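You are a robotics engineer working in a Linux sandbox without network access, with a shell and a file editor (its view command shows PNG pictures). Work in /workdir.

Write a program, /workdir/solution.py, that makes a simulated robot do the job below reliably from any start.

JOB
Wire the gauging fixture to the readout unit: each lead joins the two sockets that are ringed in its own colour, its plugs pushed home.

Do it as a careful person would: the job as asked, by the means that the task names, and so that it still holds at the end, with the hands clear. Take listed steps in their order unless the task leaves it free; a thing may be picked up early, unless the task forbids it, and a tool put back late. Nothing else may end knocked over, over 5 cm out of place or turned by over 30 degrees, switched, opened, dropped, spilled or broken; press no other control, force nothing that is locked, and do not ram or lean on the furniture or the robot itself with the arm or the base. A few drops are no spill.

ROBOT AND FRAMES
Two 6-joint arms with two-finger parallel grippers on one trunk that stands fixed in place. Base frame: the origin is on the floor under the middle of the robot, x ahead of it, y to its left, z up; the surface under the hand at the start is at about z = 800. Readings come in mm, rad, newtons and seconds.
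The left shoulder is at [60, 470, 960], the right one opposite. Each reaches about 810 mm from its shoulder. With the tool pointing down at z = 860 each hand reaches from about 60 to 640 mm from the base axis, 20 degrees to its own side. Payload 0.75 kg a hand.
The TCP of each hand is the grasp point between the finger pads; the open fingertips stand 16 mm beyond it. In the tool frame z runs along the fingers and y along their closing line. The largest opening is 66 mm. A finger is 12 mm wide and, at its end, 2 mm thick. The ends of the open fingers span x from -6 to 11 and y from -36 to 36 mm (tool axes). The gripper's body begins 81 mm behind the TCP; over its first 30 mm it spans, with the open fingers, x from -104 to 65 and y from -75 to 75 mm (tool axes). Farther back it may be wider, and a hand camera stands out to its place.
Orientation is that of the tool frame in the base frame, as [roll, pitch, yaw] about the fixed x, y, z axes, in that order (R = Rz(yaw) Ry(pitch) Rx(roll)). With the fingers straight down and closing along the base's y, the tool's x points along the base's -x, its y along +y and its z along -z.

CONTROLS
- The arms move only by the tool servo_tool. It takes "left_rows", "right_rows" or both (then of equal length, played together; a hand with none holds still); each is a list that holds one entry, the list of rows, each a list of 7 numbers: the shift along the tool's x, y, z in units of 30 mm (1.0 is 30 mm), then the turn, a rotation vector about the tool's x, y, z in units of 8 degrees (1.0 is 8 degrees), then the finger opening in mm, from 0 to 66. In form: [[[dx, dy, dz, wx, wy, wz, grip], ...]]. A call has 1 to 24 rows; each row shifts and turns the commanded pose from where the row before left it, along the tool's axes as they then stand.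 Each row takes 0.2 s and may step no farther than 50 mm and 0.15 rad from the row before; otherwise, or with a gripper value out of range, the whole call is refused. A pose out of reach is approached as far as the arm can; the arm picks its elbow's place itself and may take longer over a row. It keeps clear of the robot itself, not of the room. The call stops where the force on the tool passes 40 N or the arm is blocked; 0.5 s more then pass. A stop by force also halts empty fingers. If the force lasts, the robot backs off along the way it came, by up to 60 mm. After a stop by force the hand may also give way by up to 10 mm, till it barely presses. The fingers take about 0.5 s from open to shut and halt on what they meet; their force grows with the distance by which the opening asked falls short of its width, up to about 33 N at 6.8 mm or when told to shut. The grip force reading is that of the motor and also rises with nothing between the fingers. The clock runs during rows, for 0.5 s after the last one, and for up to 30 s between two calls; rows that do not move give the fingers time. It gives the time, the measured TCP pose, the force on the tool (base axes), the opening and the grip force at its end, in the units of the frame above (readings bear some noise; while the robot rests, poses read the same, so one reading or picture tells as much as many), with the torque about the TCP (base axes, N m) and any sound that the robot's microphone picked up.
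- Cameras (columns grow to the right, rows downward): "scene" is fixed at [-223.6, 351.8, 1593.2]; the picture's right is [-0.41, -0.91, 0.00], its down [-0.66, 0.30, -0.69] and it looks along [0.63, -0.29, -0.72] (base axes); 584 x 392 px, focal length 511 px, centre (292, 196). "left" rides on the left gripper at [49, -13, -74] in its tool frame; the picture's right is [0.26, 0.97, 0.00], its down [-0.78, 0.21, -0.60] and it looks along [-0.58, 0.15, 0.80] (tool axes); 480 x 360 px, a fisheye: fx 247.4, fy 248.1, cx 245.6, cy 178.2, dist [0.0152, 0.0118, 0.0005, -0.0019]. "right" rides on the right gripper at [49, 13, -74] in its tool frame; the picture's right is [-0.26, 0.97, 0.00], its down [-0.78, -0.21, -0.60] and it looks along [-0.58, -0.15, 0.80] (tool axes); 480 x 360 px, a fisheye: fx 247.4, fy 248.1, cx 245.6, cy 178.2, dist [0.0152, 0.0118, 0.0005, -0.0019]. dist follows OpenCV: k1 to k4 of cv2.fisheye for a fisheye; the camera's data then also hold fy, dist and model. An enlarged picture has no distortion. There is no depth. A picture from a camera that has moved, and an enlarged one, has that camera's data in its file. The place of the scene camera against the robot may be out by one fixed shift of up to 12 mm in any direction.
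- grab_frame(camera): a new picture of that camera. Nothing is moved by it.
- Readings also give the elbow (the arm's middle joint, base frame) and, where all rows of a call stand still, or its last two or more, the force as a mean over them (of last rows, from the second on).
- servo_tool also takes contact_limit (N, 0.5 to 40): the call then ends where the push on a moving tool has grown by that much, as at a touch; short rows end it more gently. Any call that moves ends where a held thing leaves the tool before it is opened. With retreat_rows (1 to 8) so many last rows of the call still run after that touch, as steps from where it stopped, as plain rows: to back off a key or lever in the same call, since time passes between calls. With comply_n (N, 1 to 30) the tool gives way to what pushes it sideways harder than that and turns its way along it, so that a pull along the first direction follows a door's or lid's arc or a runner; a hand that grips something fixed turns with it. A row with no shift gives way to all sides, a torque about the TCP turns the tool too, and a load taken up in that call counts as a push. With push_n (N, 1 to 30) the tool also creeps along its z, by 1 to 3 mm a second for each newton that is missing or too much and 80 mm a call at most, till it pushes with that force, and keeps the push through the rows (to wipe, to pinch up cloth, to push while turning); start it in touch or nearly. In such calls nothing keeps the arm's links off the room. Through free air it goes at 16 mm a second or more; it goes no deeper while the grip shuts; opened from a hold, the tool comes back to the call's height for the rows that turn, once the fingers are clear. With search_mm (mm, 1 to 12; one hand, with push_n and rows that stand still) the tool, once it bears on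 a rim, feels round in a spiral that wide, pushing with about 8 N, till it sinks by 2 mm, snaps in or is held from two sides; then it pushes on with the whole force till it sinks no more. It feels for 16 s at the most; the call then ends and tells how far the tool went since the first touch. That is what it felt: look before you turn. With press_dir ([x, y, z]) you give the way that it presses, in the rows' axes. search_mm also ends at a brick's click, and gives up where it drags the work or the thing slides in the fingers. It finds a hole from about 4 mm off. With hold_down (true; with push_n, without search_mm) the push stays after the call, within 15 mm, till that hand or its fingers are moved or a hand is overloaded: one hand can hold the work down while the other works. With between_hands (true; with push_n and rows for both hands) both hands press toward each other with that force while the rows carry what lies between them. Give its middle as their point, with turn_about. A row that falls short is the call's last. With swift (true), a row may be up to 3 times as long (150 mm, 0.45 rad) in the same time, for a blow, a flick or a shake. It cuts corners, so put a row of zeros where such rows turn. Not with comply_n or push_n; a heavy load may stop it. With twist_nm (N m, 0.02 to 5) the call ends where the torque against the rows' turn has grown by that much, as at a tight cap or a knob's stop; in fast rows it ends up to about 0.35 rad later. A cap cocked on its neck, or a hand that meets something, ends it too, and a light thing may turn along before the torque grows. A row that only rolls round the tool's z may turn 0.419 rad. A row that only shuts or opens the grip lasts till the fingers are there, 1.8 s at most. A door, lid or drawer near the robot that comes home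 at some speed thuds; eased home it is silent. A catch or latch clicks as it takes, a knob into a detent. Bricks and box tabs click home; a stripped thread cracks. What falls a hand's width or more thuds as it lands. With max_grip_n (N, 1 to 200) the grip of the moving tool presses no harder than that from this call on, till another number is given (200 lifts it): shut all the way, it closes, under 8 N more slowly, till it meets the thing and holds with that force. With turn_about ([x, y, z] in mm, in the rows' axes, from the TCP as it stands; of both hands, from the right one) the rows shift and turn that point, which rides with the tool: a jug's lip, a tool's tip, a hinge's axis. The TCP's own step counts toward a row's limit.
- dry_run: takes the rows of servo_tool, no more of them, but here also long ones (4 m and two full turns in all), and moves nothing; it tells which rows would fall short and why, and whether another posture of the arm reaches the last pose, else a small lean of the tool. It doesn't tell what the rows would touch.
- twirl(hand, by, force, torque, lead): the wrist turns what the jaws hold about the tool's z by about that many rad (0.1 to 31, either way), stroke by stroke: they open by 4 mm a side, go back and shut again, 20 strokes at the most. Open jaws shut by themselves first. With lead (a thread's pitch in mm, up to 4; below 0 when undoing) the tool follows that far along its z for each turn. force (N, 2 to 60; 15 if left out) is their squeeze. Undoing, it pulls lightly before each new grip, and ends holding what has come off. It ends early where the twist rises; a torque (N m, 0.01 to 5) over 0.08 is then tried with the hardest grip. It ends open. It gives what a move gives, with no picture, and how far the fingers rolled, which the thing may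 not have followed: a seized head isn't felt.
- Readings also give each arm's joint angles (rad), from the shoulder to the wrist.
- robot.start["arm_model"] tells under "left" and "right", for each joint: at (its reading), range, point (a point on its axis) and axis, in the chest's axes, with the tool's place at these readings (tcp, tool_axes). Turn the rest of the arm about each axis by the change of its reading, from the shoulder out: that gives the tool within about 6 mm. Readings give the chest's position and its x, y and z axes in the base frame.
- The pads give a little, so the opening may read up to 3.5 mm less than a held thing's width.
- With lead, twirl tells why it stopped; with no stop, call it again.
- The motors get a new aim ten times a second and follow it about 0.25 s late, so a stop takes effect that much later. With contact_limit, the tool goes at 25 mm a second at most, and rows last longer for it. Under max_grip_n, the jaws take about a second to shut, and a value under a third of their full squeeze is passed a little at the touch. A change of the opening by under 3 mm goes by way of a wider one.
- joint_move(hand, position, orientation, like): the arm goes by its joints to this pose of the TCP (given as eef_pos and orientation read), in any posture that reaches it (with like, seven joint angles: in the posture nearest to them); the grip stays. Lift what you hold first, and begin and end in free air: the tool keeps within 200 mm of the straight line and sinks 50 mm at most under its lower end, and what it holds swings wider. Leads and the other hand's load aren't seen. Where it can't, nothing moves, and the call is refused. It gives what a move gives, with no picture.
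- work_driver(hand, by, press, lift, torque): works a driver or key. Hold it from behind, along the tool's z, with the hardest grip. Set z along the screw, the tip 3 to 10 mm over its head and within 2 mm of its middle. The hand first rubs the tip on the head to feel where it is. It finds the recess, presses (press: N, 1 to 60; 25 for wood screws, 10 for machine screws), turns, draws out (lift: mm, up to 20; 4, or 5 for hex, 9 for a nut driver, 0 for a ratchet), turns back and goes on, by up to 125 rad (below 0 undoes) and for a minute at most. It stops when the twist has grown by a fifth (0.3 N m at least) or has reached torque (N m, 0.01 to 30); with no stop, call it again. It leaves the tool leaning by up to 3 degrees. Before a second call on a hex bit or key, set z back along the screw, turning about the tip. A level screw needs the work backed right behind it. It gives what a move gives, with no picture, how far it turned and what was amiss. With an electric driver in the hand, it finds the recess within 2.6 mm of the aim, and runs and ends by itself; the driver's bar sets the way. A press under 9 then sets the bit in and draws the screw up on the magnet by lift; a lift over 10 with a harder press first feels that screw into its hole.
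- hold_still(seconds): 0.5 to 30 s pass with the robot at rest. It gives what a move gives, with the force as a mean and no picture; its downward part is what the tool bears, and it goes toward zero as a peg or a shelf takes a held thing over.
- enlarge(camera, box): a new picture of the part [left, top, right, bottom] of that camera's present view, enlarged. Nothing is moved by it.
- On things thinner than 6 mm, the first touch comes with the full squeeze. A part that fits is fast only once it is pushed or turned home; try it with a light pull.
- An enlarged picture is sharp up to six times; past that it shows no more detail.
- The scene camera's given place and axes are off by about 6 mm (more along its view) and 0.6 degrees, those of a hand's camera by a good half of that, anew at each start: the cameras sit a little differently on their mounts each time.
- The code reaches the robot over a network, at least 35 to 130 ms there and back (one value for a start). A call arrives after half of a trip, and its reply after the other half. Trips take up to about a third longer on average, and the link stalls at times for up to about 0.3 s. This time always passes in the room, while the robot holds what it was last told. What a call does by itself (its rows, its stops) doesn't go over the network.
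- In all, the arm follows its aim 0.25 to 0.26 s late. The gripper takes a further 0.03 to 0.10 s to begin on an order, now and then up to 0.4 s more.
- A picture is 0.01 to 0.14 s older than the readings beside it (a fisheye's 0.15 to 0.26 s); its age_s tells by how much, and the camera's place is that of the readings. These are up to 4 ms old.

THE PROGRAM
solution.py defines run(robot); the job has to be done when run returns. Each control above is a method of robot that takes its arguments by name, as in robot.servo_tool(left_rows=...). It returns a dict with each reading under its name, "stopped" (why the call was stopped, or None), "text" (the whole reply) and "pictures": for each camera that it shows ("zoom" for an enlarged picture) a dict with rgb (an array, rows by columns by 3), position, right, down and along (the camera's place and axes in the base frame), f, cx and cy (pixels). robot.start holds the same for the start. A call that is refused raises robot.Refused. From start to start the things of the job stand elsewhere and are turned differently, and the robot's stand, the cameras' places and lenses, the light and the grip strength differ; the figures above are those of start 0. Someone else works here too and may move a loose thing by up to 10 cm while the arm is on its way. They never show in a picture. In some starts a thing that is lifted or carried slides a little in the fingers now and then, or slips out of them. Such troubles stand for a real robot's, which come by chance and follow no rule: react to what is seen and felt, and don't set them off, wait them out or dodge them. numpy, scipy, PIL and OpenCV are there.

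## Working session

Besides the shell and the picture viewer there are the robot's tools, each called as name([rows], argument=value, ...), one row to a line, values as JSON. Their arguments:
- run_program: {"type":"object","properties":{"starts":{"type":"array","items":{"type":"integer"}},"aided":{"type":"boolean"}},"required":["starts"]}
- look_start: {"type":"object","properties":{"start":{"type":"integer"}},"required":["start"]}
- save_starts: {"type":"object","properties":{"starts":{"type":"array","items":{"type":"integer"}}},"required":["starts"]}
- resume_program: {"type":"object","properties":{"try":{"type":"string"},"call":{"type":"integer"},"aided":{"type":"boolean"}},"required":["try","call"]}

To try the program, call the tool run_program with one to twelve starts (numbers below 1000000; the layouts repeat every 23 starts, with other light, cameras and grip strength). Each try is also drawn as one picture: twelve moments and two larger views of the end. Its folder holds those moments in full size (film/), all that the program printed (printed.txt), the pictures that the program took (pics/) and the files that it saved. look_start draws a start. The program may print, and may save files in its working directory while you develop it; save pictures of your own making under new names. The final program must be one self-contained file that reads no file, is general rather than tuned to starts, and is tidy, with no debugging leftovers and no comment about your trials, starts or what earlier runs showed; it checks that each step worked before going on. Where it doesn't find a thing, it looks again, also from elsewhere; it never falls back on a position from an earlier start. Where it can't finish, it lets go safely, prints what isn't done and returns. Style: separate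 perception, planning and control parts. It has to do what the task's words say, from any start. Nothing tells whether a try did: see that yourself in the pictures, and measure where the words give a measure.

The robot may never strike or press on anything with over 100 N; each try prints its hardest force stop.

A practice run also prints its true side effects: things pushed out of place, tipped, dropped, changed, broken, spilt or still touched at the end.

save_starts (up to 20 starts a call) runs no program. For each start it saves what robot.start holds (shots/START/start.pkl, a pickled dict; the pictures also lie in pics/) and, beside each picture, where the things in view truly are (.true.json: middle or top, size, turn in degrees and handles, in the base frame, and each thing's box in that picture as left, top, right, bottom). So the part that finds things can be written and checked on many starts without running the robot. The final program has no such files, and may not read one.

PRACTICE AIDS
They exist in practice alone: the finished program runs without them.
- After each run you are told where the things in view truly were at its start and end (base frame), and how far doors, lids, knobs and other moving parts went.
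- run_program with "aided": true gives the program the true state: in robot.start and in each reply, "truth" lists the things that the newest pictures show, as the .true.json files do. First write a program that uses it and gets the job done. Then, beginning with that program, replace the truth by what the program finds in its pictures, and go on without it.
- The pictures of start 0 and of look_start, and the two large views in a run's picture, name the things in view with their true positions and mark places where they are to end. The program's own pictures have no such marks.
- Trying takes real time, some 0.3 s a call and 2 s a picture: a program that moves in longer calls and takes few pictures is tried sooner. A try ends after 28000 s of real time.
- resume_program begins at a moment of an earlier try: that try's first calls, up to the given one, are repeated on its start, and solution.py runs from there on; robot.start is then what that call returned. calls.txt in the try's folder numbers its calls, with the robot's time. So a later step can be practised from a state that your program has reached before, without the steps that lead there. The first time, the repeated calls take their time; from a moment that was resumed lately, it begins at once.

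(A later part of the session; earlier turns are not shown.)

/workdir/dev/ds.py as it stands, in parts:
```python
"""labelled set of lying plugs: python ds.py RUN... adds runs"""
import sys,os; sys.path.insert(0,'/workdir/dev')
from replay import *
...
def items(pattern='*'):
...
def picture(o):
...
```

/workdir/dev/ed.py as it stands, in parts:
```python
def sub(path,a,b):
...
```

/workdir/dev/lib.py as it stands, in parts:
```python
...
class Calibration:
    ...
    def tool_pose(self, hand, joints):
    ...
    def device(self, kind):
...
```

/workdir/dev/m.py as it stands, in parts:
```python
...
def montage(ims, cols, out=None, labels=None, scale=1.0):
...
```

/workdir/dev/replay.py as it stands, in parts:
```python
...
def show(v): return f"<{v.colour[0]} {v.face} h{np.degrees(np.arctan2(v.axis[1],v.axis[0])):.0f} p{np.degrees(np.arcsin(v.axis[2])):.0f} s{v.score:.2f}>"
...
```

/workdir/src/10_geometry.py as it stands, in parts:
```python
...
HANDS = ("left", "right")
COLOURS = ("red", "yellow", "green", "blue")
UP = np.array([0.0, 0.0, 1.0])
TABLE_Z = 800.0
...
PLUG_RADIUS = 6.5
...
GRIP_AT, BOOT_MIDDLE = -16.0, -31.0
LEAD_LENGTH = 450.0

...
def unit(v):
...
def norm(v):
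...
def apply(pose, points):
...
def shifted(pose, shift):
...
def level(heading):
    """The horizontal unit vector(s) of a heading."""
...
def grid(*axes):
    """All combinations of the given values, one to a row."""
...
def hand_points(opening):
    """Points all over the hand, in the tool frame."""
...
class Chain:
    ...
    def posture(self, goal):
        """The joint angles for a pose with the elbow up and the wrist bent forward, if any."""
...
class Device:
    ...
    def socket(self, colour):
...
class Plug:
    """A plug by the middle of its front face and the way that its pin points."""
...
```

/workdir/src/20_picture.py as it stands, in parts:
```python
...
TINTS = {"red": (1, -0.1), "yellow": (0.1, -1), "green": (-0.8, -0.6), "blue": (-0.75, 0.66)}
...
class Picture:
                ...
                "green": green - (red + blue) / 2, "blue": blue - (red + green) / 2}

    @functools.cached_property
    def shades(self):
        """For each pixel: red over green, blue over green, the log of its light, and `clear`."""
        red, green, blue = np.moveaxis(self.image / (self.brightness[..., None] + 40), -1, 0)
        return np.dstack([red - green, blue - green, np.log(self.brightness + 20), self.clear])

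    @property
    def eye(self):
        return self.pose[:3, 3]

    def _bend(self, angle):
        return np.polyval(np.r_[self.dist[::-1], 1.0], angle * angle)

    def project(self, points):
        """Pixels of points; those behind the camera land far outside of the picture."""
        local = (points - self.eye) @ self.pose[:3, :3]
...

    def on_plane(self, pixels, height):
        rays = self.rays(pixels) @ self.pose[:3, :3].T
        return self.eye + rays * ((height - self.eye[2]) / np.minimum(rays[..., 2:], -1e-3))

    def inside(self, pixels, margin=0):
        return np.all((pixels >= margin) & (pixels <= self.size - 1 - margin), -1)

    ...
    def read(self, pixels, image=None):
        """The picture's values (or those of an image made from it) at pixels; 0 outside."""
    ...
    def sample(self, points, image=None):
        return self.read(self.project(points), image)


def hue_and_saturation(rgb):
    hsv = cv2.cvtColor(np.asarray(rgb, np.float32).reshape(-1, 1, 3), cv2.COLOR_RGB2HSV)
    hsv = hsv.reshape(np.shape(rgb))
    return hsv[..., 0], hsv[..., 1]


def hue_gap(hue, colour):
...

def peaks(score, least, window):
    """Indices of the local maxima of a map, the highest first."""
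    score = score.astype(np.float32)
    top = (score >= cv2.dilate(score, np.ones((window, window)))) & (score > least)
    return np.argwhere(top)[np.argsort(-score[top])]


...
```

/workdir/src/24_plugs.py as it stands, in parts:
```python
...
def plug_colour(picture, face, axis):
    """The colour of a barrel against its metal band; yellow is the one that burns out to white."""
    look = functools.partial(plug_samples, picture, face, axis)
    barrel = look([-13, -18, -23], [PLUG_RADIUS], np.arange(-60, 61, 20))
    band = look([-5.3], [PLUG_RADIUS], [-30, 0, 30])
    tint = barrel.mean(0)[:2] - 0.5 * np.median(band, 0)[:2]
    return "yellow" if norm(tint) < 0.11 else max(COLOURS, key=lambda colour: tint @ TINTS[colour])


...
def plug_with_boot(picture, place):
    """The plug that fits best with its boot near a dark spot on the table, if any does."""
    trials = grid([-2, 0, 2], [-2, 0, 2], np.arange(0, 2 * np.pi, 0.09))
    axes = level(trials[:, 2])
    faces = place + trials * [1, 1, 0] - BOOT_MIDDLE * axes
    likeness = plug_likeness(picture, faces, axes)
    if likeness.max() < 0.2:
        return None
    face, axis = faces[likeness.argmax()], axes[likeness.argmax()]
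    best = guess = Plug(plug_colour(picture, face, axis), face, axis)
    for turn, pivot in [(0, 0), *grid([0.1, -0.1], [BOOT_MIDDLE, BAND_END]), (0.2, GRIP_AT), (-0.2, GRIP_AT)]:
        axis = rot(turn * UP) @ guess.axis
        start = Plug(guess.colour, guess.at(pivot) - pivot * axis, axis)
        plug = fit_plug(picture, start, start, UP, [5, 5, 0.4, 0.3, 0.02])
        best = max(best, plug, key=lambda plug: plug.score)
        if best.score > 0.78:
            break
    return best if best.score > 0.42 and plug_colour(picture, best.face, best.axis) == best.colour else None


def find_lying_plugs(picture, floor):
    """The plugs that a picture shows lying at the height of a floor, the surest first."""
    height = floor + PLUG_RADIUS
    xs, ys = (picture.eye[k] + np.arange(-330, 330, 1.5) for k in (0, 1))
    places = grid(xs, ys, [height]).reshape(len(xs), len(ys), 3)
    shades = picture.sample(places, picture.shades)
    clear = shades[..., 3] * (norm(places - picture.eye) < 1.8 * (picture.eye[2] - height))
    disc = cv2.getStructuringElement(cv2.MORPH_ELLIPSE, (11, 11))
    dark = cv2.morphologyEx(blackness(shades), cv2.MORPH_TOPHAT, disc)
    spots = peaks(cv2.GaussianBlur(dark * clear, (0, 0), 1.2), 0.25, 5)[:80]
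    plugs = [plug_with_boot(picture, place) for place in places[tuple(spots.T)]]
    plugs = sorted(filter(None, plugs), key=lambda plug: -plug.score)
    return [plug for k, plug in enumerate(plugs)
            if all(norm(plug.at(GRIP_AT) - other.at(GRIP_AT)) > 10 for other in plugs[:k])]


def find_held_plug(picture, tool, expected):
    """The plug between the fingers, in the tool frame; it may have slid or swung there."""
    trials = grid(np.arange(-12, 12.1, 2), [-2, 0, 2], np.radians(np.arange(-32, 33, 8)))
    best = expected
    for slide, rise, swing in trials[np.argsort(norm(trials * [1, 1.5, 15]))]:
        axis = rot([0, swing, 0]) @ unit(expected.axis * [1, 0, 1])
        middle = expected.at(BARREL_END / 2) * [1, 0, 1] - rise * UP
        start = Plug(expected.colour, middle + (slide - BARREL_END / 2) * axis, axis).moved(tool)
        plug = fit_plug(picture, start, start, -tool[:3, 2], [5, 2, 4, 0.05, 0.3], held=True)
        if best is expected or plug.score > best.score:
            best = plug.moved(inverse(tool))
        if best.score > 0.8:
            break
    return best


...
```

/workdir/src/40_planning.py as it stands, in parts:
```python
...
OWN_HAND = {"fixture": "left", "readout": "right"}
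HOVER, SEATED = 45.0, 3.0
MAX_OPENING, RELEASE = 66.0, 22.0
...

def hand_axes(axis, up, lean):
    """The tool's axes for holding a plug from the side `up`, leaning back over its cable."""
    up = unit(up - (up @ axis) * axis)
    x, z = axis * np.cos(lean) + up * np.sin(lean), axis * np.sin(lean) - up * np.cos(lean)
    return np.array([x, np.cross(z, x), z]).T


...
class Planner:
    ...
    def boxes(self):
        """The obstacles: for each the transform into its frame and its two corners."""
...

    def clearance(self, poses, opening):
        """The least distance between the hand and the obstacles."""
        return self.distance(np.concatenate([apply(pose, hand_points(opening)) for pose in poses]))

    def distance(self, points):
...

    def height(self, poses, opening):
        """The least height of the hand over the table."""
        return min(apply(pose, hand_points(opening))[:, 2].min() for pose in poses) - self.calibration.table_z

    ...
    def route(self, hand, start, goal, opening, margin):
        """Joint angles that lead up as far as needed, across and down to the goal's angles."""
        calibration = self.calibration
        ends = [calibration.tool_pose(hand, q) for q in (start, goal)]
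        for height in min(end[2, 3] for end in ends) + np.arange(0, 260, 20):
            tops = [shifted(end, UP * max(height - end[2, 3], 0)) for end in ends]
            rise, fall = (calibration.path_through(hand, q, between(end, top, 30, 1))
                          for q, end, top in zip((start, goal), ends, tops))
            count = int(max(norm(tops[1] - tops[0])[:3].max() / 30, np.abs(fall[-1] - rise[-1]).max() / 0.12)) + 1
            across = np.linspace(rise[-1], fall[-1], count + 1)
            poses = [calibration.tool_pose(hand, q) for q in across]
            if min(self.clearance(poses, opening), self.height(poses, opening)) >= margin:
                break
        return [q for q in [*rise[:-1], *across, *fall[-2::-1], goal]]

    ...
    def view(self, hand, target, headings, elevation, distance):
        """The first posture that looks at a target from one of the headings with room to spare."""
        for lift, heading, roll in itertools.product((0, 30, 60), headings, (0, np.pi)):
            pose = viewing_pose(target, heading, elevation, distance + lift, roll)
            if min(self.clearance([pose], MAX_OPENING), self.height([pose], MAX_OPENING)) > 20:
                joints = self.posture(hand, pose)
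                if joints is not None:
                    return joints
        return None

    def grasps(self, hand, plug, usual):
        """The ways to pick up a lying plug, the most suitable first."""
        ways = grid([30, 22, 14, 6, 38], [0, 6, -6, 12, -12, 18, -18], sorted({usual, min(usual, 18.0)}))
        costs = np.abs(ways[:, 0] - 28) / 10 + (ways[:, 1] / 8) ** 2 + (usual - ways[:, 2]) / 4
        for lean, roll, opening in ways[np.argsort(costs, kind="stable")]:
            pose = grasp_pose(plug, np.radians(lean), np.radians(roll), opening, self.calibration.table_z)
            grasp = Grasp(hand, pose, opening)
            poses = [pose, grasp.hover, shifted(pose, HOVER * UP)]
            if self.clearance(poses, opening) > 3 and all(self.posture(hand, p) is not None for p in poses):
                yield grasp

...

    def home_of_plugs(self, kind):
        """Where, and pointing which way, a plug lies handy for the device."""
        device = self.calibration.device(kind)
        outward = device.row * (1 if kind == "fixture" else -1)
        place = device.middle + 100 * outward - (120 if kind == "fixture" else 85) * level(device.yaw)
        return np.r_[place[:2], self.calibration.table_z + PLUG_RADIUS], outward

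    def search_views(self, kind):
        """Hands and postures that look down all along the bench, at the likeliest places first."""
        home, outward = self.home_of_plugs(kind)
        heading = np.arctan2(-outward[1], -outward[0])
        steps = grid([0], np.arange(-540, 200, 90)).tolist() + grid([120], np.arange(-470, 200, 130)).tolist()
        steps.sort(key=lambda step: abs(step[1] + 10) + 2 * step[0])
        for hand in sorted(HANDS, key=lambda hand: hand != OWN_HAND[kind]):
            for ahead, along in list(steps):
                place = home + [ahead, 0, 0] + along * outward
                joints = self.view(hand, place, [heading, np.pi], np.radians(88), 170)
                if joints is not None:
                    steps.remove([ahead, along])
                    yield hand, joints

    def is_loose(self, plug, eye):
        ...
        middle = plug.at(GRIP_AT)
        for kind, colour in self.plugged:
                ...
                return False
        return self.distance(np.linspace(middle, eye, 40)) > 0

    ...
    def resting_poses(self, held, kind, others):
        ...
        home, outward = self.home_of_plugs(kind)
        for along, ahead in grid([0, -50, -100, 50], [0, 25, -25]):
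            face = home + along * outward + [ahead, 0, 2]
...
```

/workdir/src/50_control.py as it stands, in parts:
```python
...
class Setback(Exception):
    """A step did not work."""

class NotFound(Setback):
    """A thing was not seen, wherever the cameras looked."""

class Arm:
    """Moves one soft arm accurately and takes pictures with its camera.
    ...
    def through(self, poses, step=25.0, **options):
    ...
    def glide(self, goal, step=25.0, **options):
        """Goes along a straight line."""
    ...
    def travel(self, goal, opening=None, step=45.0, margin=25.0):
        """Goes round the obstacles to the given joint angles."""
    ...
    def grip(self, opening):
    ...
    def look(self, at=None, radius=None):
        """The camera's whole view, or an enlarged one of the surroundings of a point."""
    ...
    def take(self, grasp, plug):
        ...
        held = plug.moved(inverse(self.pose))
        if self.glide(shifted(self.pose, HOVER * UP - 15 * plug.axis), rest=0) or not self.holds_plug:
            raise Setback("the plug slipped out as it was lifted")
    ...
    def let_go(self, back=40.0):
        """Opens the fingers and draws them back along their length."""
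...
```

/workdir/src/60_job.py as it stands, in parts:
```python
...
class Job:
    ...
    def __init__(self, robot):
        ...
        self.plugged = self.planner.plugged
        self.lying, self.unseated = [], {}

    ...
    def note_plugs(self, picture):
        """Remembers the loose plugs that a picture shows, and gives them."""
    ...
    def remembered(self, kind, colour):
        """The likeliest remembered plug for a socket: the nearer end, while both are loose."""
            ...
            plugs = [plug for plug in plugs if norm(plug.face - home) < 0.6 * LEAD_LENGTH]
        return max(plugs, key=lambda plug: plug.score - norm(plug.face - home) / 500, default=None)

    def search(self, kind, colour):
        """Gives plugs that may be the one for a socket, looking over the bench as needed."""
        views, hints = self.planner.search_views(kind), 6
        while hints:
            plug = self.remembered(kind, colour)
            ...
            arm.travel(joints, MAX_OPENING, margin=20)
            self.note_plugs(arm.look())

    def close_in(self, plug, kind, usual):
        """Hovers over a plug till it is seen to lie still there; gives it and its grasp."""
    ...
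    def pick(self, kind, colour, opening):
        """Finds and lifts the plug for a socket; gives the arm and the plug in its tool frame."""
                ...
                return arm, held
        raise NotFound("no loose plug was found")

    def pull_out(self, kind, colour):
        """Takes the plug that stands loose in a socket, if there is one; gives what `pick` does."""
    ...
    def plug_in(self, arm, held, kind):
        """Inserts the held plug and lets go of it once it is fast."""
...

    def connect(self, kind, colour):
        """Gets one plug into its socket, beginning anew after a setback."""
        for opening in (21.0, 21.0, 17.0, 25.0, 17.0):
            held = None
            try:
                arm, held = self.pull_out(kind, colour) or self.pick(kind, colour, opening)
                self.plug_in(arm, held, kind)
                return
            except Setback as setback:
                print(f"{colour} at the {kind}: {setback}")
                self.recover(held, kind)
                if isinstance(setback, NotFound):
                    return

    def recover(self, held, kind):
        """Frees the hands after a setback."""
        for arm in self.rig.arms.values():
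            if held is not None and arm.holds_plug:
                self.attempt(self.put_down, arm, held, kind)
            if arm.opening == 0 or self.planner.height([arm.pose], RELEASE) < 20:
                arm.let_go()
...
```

```bash
cd /workdir; cat > /tmp/e.py <<'EOF'
import sys; sys.path.insert(0,'/workdir/dev')
from ed import *
f='24_plugs.py'
sub(f,'''    tint = barrel.mean(0)[:2] - 0.5 * np.median(band, 0)[:2]
    return "yellow" if norm(tint) < 0.11 else max(COLOURS, key=lambda colour: tint @ TINTS[colour])
''','''    return name_tint(barrel.mean(0)[:2] - 0.5 * np.median(band, 0)[:2])
''')
sub(f,'''"""The colour of a barrel against its metal band; yellow is the one that burns out to white."""''','''"""The colour of a barrel, judged against its metal band."""''')
sub('20_picture.py','''def peaks(''','''def name_tint(tint):
    """The lead's colour that a tint stands for; yellow is the one that burns out to white."""
    return "yellow" if norm(tint) < 0.11 else max(COLOURS, key=lambda colour: tint @ TINTS[colour])


def peaks(''')
sub('20_picture.py','''        return self.read(self.project(points), image)
''','''        return self.read(self.project(points), image)

    def top_view(self, height):
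        """A map of a level plane with cells of 1.5 mm: places, shades and how well they show."""
        xs, ys = (self.eye[k] + np.arange(-330, 330, 1.5) for k in (0, 1))
        places = grid(xs, ys, [height]).reshape(len(xs), len(ys), 3)
        shades = self.sample(places, self.shades)
        return places, shades, shades[..., 3] * (norm(places - self.eye) < 1.8 * (self.eye[2] - height))
''')
span('20_picture.py','    def on_plane','    def inside','')
span(f,'    height = floor + PLUG_RADIUS','    disc =','''    places, shades, clear = picture.top_view(floor + PLUG_RADIUS)
''')
sub(f,'''def find_held_plug''','''def find_cable(picture, floor, colour):
    """Straight bits of a lead's cable that lie on the green mat: each one's place and direction."""
    places, shades, clear = picture.top_view(floor + CABLE_RADIUS)
    mat = np.percentile((shades[..., :2] @ TINTS["green"])[clear > 0.5], 70)
    disc = cv2.getStructuringElement(cv2.MORPH_ELLIPSE, (7, 7))
    ridges = cv2.morphologyEx(np.float32(shades[..., :2] @ TINTS[colour]), cv2.MORPH_TOPHAT, disc)
    ways = level(np.radians(np.arange(0, 180, 7.5)))
    pattern = grid([-12, -6, 0, 6, 12], [-7, 0, 7]) @ np.stack([ways, np.cross(UP, ways)], 1)
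    bits = []
    for place in places[tuple(peaks(cv2.GaussianBlur(ridges * clear, (0, 0), 1), 0.025, 3)[:400].T)]:
        samples = picture.sample(place + pattern, picture.shades).reshape(len(ways), 5, 3, 4)
        middle, sides = samples[:, :, 1, :2], samples[:, :, ::2, :2]
        contrast = ((middle[:, :, None] - sides) @ TINTS[colour]).min((1, 2))
        contrast *= ((sides @ TINTS["green"]).min((1, 2)) > 0.55 * mat) & (samples[..., 3].min((1, 2)) > 0.5)
        best = contrast.argmax()
        if contrast[best] > 0.04 and name_tint(middle[best].mean(0)) == colour:
            bits.append((place, ways[best]))
    return bits


def find_held_plug''')
sub('10_geometry.py','LEAD_LENGTH = 450.0','LEAD_LENGTH, CABLE_RADIUS = 450.0, 2.0')
f='40_planning.py'
span(f,'    def clearance(','    def height(','''    def arches(self):
        """Boxes like the obstacles', round the space that the cables of seated plugs arch through."""
        for kind, colour in self.plugged:
            readout = self.calibration.device("readout")
            foot = readout.socket(colour) - 90 * readout.inward + 25 * UP
            if kind == "readout":
                yield np.eye(4), foot - [30, 45, 200], foot + [50, 45, 0]
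            else:
                line = np.linspace(self.calibration.device(kind).socket(colour) + 70 * UP, foot, 5)
                for ends in zip(line, line[1:]):
                    yield np.eye(4), np.min(ends, 0) - [30, 0, 200], np.max(ends, 0) + [20, 0, 0]

    def clearance(self, poses, opening, cables=False):
        """The least distance between the hand and the obstacles, with or without the cables."""
        points = np.concatenate([apply(pose, hand_points(opening)) for pose in poses])
        return distance_to(points, [*self.boxes(), *(self.arches() if cables else ())])

    def room(self, poses, opening):
        """The least distance between the hand and anything that it should not brush in passing."""
        return min(self.clearance(poses, opening, cables=True), self.height(poses, opening))

''')
sub(f,'''def hand_axes(''','''def distance_to(points, boxes):
    """The least distance of points from boxes, below zero inside of one."""
    least = np.inf
    for local, low, high in boxes:
        outside = np.abs(apply(local, points) - (low + high) / 2) - (high - low) / 2
        least = min(least, (norm(np.maximum(outside, 0)) + np.minimum(outside.max(1), 0)).min())
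    return least


def hand_axes(''')
sub(f,'self.distance(np.linspace(middle, eye, 40)) > 0','distance_to(np.linspace(middle, eye, 40), self.boxes()) > 0')
sub(f,'if min(self.clearance(poses, opening), self.height(poses, opening)) >= margin:','if self.room(poses, opening) >= margin:')
sub(f,'itertools.product((0, 30, 60), headings','itertools.product((0, 25, 50, 75, 100), headings')
sub(f,'if min(self.clearance([pose], MAX_OPENING), self.height([pose], MAX_OPENING)) > 20:','if self.room([pose], MAX_OPENING) > 15:')
sub(f,'''    def grasps(self, hand, plug, usual):''','''    def grasps(self, hand, plug, usual, best_lean=28):''')
sub(f,'np.abs(ways[:, 0] - 28)','np.abs(ways[:, 0] - best_lean)')
sub(f,'grid([0, -50, -100, 50], [0, 25, -25])','grid([0, -50, 50, *range(-100, -400, -50)], [0, 25, -25])')
sub(f,'''    def home_of_plugs''','''    def haul(self, place, way, other_end):
        """A grasp on a cable, and the postures that hoist its loose end and lay it in the open.

        The hand moves toward the lead's other end as it rises, so that it never pulls on that.
        """
        span = (other_end - place) * [1, 1, 0]
        rise = min(230.0, 0.75 * norm(span))
        top = place + span - unit(span) * np.sqrt(span @ span - rise ** 2)
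        lane, inward = self.home_of_plugs("readout")[0], self.calibration.device("readout").inward
        stops = [top + rise * UP, top + 0.4 * rise * unit(span) + 20 * UP]
        shifts = [stop + inward * ((lane - stop) @ inward) - place for stop in stops]
        for hand, axis in itertools.product(HANDS, sorted((way, -way), key=lambda axis: axis @ span)):
            grasp = next(self.grasps(hand, Plug("", place - GRIP_AT * axis, axis), 21.0, best_lean=6), None)
            poses = [shifted(grasp.pose, shift) for shift in shifts] if grasp else []
            postures = [self.posture(hand, pose) for pose in poses]
            if poses and all(joints is not None for joints in postures) and self.clearance(poses, RELEASE) > 5:
                return grasp, postures
        return None

    def home_of_plugs''')
f='50_control.py'
sub(f,'HOVER * UP - 15 * plug.axis','HOVER * UP - 25 * plug.axis')
sub(f,'''    @property
    def holds_plug''','''    def pinch(self, grasp):
        """Sets the fingertips on the table at both sides of a cable and shuts them."""
        self.travel(self.rig.planner.posture(self.hand, shifted(grasp.pose, HOVER * UP)), grasp.opening)
        if self.glide(grasp.pose, rest=1) or self.glide(shifted(grasp.pose, -UP), force=-1.5 * UP, rest=1):
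            raise Setback("something is in the way of the fingers")
        self.grip(0)
        if not 0.5 < self.width < 4 * CABLE_RADIUS:
            raise Setback(f"the fingers closed to {self.width:.1f} mm, which is not a cable")

    @property
    def holds_plug''')
f='60_job.py'
sub(f,"return max(plugs, key=lambda plug: plug.score - norm(plug.face - home) / 500, default=None)","return min(plugs, key=lambda plug: norm(plug.face - home), default=None)")
sub(f,'''        views, hints = self.planner.search_views(kind), 6
''','''        views, hints, self.searched = self.planner.search_views(kind), 6, []
''')
sub(f,'''            self.note_plugs(arm.look())

''','''            self.searched.append(arm.look())
            self.note_plugs(self.searched[-1])

''')
sub(f,'self.lying, self.unseated = [], {}','self.lying, self.searched, self.unseated = [], [], {}')
sub(f,'''    def connect(self''','''    def other_end(self, kind, colour):
        """Where the lead's other plug is, or else where it is likely to be."""
        other = "fixture" if kind == "readout" else "readout"
        if (other, colour) in self.plugged:
            return self.calibration.device(other).socket(colour)
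        plug = self.remembered(other, colour)
        return plug.face if plug else self.planner.home_of_plugs(other)[0]

    def haul_in(self, kind, colour):
        """Fetches a plug that hangs over the bench's edge or lies out of reach, by its cable."""
        other_end = self.other_end(kind, colour)
        bits = [bit for picture in self.searched for bit in find_cable(picture, self.calibration.table_z, colour)
                if 100 < norm(bit[0] - other_end) < LEAD_LENGTH + 30]
        bits.sort(key=lambda bit: -norm(bit[0] - other_end))
        grasp, postures = next(filter(None, (self.planner.haul(*bit, other_end) for bit in bits[:40])), (None, None))
        if grasp is None:
            raise Setback(f"the {colour} cable was not seen within reach")
        arm = self.rig.arm(grasp.hand)
        arm.pinch(grasp)
        for joints in postures:
            arm.travel(joints, step=18, margin=5)
        arm.let_go()
        top = self.calibration.tool_pose(arm.hand, postures[0])[:3, 3]
        self.look_down_at(np.r_[top[:2], self.calibration.table_z], arm)

    def connect(self''')
span(f,'    def connect(self','    def recover','''    def connect(self, kind, colour):
        """Gets one plug into its socket, beginning anew after a setback."""
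        hauls = 1
        for opening in (21.0, 21.0, 17.0, 25.0, 17.0):
            held = None
            try:
                taken = self.pull_out(kind, colour) or self.pick(kind, colour, opening)
                if taken:
                    arm, held = taken
                    return self.plug_in(arm, held, kind)
                print(f"{colour} at the {kind}: no plug was seen that the fingers can reach")
                if not hauls:
                    return
                hauls -= 1
                self.haul_in(kind, colour)
            except Setback as setback:
                print(f"{colour} at the {kind}: {setback}")
                self.recover(held, kind)

''')
sub(f,'''        raise NotFound("no loose plug was found")
''','''        return None
''')
sub(f,'''        self.look_down_at(np.r_[top[:2], self.calibration.table_z], arm)
''','''        arm.travel(self.planner.view(arm.hand, np.r_[top[:2], TABLE_Z], np.radians([90, -90, 180]), STEEP, 170),
                   MAX_OPENING)
        self.note_plugs(arm.look())
''')
sub('40_planning.py','[heading, np.pi], np.radians(88), 170)','[heading, np.pi], STEEP, 170)')
sub('40_planning.py','HOVER, SEATED = 45.0, 3.0','HOVER, SEATED, STEEP = 45.0, 3.0, np.radians(88)')
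span('50_control.py','class NotFound','class Arm:','')
EOF
python /tmp/e.py; python dev/build.py; cat > /tmp/t.py <<'EOF'
import sys; sys.path.insert(0,'/workdir/dev')
from ds import *
O=[o for o in items('017*') if o['shot'].get('model')=='fisheye'][::16][:12]; ims=[]
C={'red':(0,0,120),'yellow':(0,120,160),'green':(0,0,0),'blue':(120,0,0)}
for o in O:
    P=picture(o); im=P.rgb[:,:,::-1].copy(); t=time.time()
    for c in COLOURS:
        for p,w in find_cable(P,o['z'],c):
            a,b=np.rint(P.project(np.array([p-4*np.cross(UP,w),p+4*np.cross(UP,w)]))).astype(int); cv2.line(im,tuple(a),tuple(b),C[c],1)
    ims.append(im)
print(time.time()-t); montage(ims,4,'/workdir/view/a.png',[o['run'][9:]+':%d'%o['n'] for o in O],.85)
EOF
python /tmp/t.py
```

```text
0.08331823348999023
```

View /workdir/view/a.png

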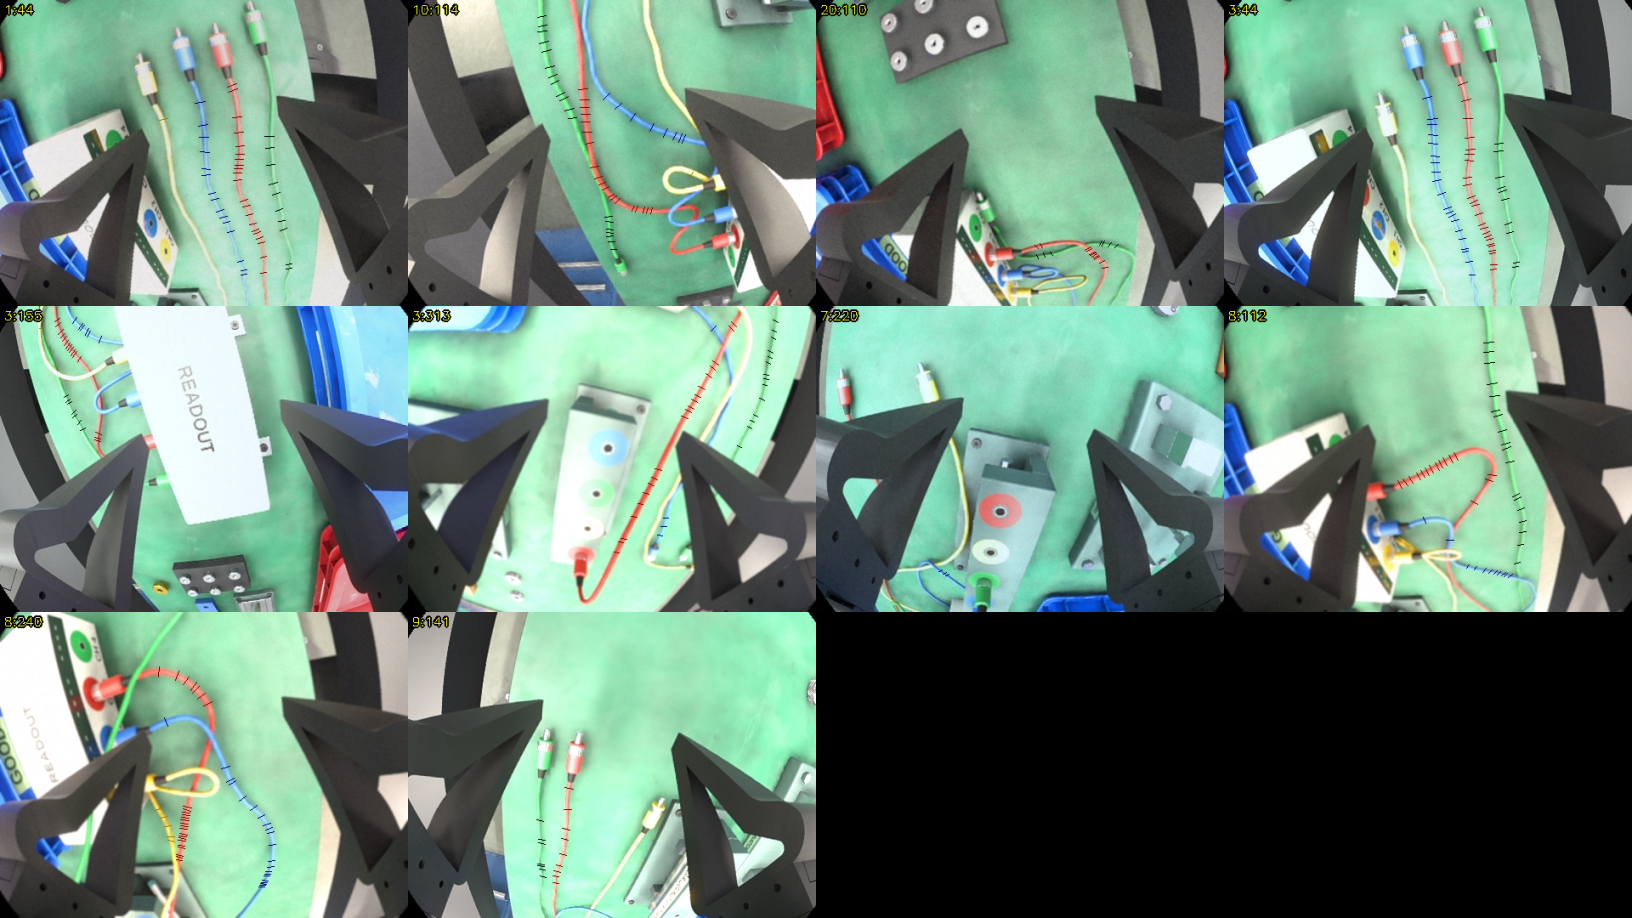

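```bash
cd /workdir; ls; ls src dev; wc -l src/*; cat dev/build.py; cat dev/trace.py
```

```text
dev
pics
runs
shots
solution.py
src
start0
view
dev:
24_plugs_old.py
__pycache__
ba0.py
ba1.py
ba2.py
build.py
cal1.py
cal2.py
common.py
cov.py
ds
ds.py
e1.py
e2.py
e3.py
e4.py
e5.py
ed.py
fm.py
fs.py
ih.py
ik.py
kin0.py
kind.py
lagdata.py
lib.py
m.py
mont.py
moved.py
mr.py
patches.py
pl1.py
pl2.py
pl3.py
pl4.py
plan.py
plot.py
prof.py
rec.py
replay.py
res.py
sum.py
trace.py

src:
10_geometry.py
20_picture.py
22_sockets.py
24_plugs.py
30_calibration.py
40_planning.py
50_control.py
60_job.py
  229 src/10_geometry.py
  138 src/20_picture.py
  144 src/22_sockets.py
  255 src/24_plugs.py
  129 src/30_calibration.py
  307 src/40_planning.py
  282 src/50_control.py
  292 src/60_job.py
 1776 total
import glob,sys
src=''.join(open(f).read() for f in sorted(glob.glob('/workdir/src/[0-9]*.py')))
open('/workdir/dev/lib.py','w').write(src)
if len(sys.argv)>1:
    open('/workdir/solution.py','w').write(src.rstrip()+'\n' if sys.argv[1]=='final' else src+'\n\n'+open(sys.argv[1]).read())
import sys,time as _time; sys.path.insert(0,'/workdir/dev')
from rec import Rec
import pickle, traceback
np.set_printoptions(precision=1,suppress=True,linewidth=200)
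LOG=open('my.txt','w'); STATE={}; CAP=900
def say(*a):
    r=STATE.get('rec'); print('%3d'%(r._n-1 if r else 0),'%5.1f'%(STATE['job'].rig.reply['t'] if 'job' in STATE else 0),*a,file=LOG,flush=True)
def show(v):
    if isinstance(v,Plug): return f"<{v.colour[0]} {v.face} h{np.degrees(np.arctan2(v.axis[1],v.axis[0])):.0f} p{np.degrees(np.arcsin(v.axis[2])):.0f} s{v.score:.2f}>"
    if isinstance(v,Grasp): return f"<G {v.hand[0]} o{v.opening:.0f} lean{np.degrees(np.arcsin(v.pose[2,0])):.0f} roll{np.degrees(np.arcsin(v.pose[2,1])):.0f}>"
    if isinstance(v,Device): return f"<{v.kind} {v.middle} {v.yaw:.3f}>"
    if isinstance(v,Insertion): return f"<I {show(v.held)} d{v.socket-STATE['job'].calibration.device('fixture' if v.inward[2]<-.5 else 'readout').socket(v.held.colour)} side{np.round(v.side,2).tolist()}>"
    if isinstance(v,(list,tuple)): return '['+' '.join(map(show,v))+']'
    if isinstance(v,(float,np.floating)): return '%.2f'%v
    if isinstance(v,(Arm,Picture,Job,Planner,Calibration)): return ''
    if isinstance(v,np.ndarray) and v.ndim>1: return ''
    return str(v)
def wrapf(owner,name,args=False,extra=None):
    f=globals()[name] if owner is None else getattr(owner,name)
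    def g(*a,**k):
        try: r=f(*a,**k)
        except Setback as e: say(name,'SETBACK',e); raise
        say(name,*(show(x) for x in a[1:] if args),'->',show(r),extra(*a) if extra else '')
        return r
    g.__name__=name
    if owner is None: globals()[name]=g
    else: setattr(owner,name,g)
def where(I):
    tip=apply(I.arm.pose,I.held.at(PIN_LENGTH))-I.socket
    return f"{np.array([tip@np.cross(I.inward,I.side),tip@I.side,I.gap])} {I.arm.rig.sounds} w{I.arm.width}"
for o,n,a,e in [(Job,'survey',1,lambda s,k:show(s.calibration.device(k))+str(np.round(s.calibration.values[OWN_HAND[k]]*np.r_[[57.3]*6,1,1,1,[57.3]*3,1,1,1,[57.3]*3],1))+show(s.calibration.table_z)),(Calibration,'learn',0,None),(Calibration,'fit',0,lambda s:len(s.ring_sightings)),(Job,'note_plugs',0,None),(Job,'close_in',1,None),(Arm,'take',0,lambda s,*a:s.width),
    (Arm,'settle',0,lambda s,goal,point,*a:apply(s.pose,point)-apply(goal,point)),(None,'find_held_plug',0,None),(Job,'line_up',0,None),(Insertion,'enter',0,where),(Insertion,'push',0,where),(Insertion,'withstands_pull',0,where),(Job,'connect',1,None),(Job,'put_down',0,None),(Job,'inspect',1,lambda s,k:str(s.open_sockets()))]+STATE.get('more',[]):
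    wrapf(o,n,a,e)
_call=Rig.call
def call(self,control,**k):
    if self.reply['t']>CAP: raise RuntimeError('practice cap')
    s=_call(self,control,**k)
    if s or self.reply.get('heard'): say('   !',control,s or '',self.reply.get('heard',''))
    return s
Rig.call=call
_fsp=find_socketed_plug
def find_socketed_plug(p,d,c):
    r=_fsp(p,d,c); say('   socketed',c,'gap %.1f score %.2f'%((d.socket(c)-r.face)@d.inward,r.score)); return r
def run(robot):
    STATE['rec']=robot=Rec(robot); STATE['job']=job=Job(robot); t=_time.process_time()
    try: job.run()
    except Exception: traceback.print_exc(file=LOG); print(traceback.format_exc()[-200:])
    finally:
        say('cpu',round(_time.process_time()-t)); c=job.calibration
        pickle.dump(dict(values=c.values,first={k:(d.kind,d.middle,d.yaw,d.colours) for k,d in c.first_seen.items()},plugged=job.plugged),open('cal.pkl','wb'))
```

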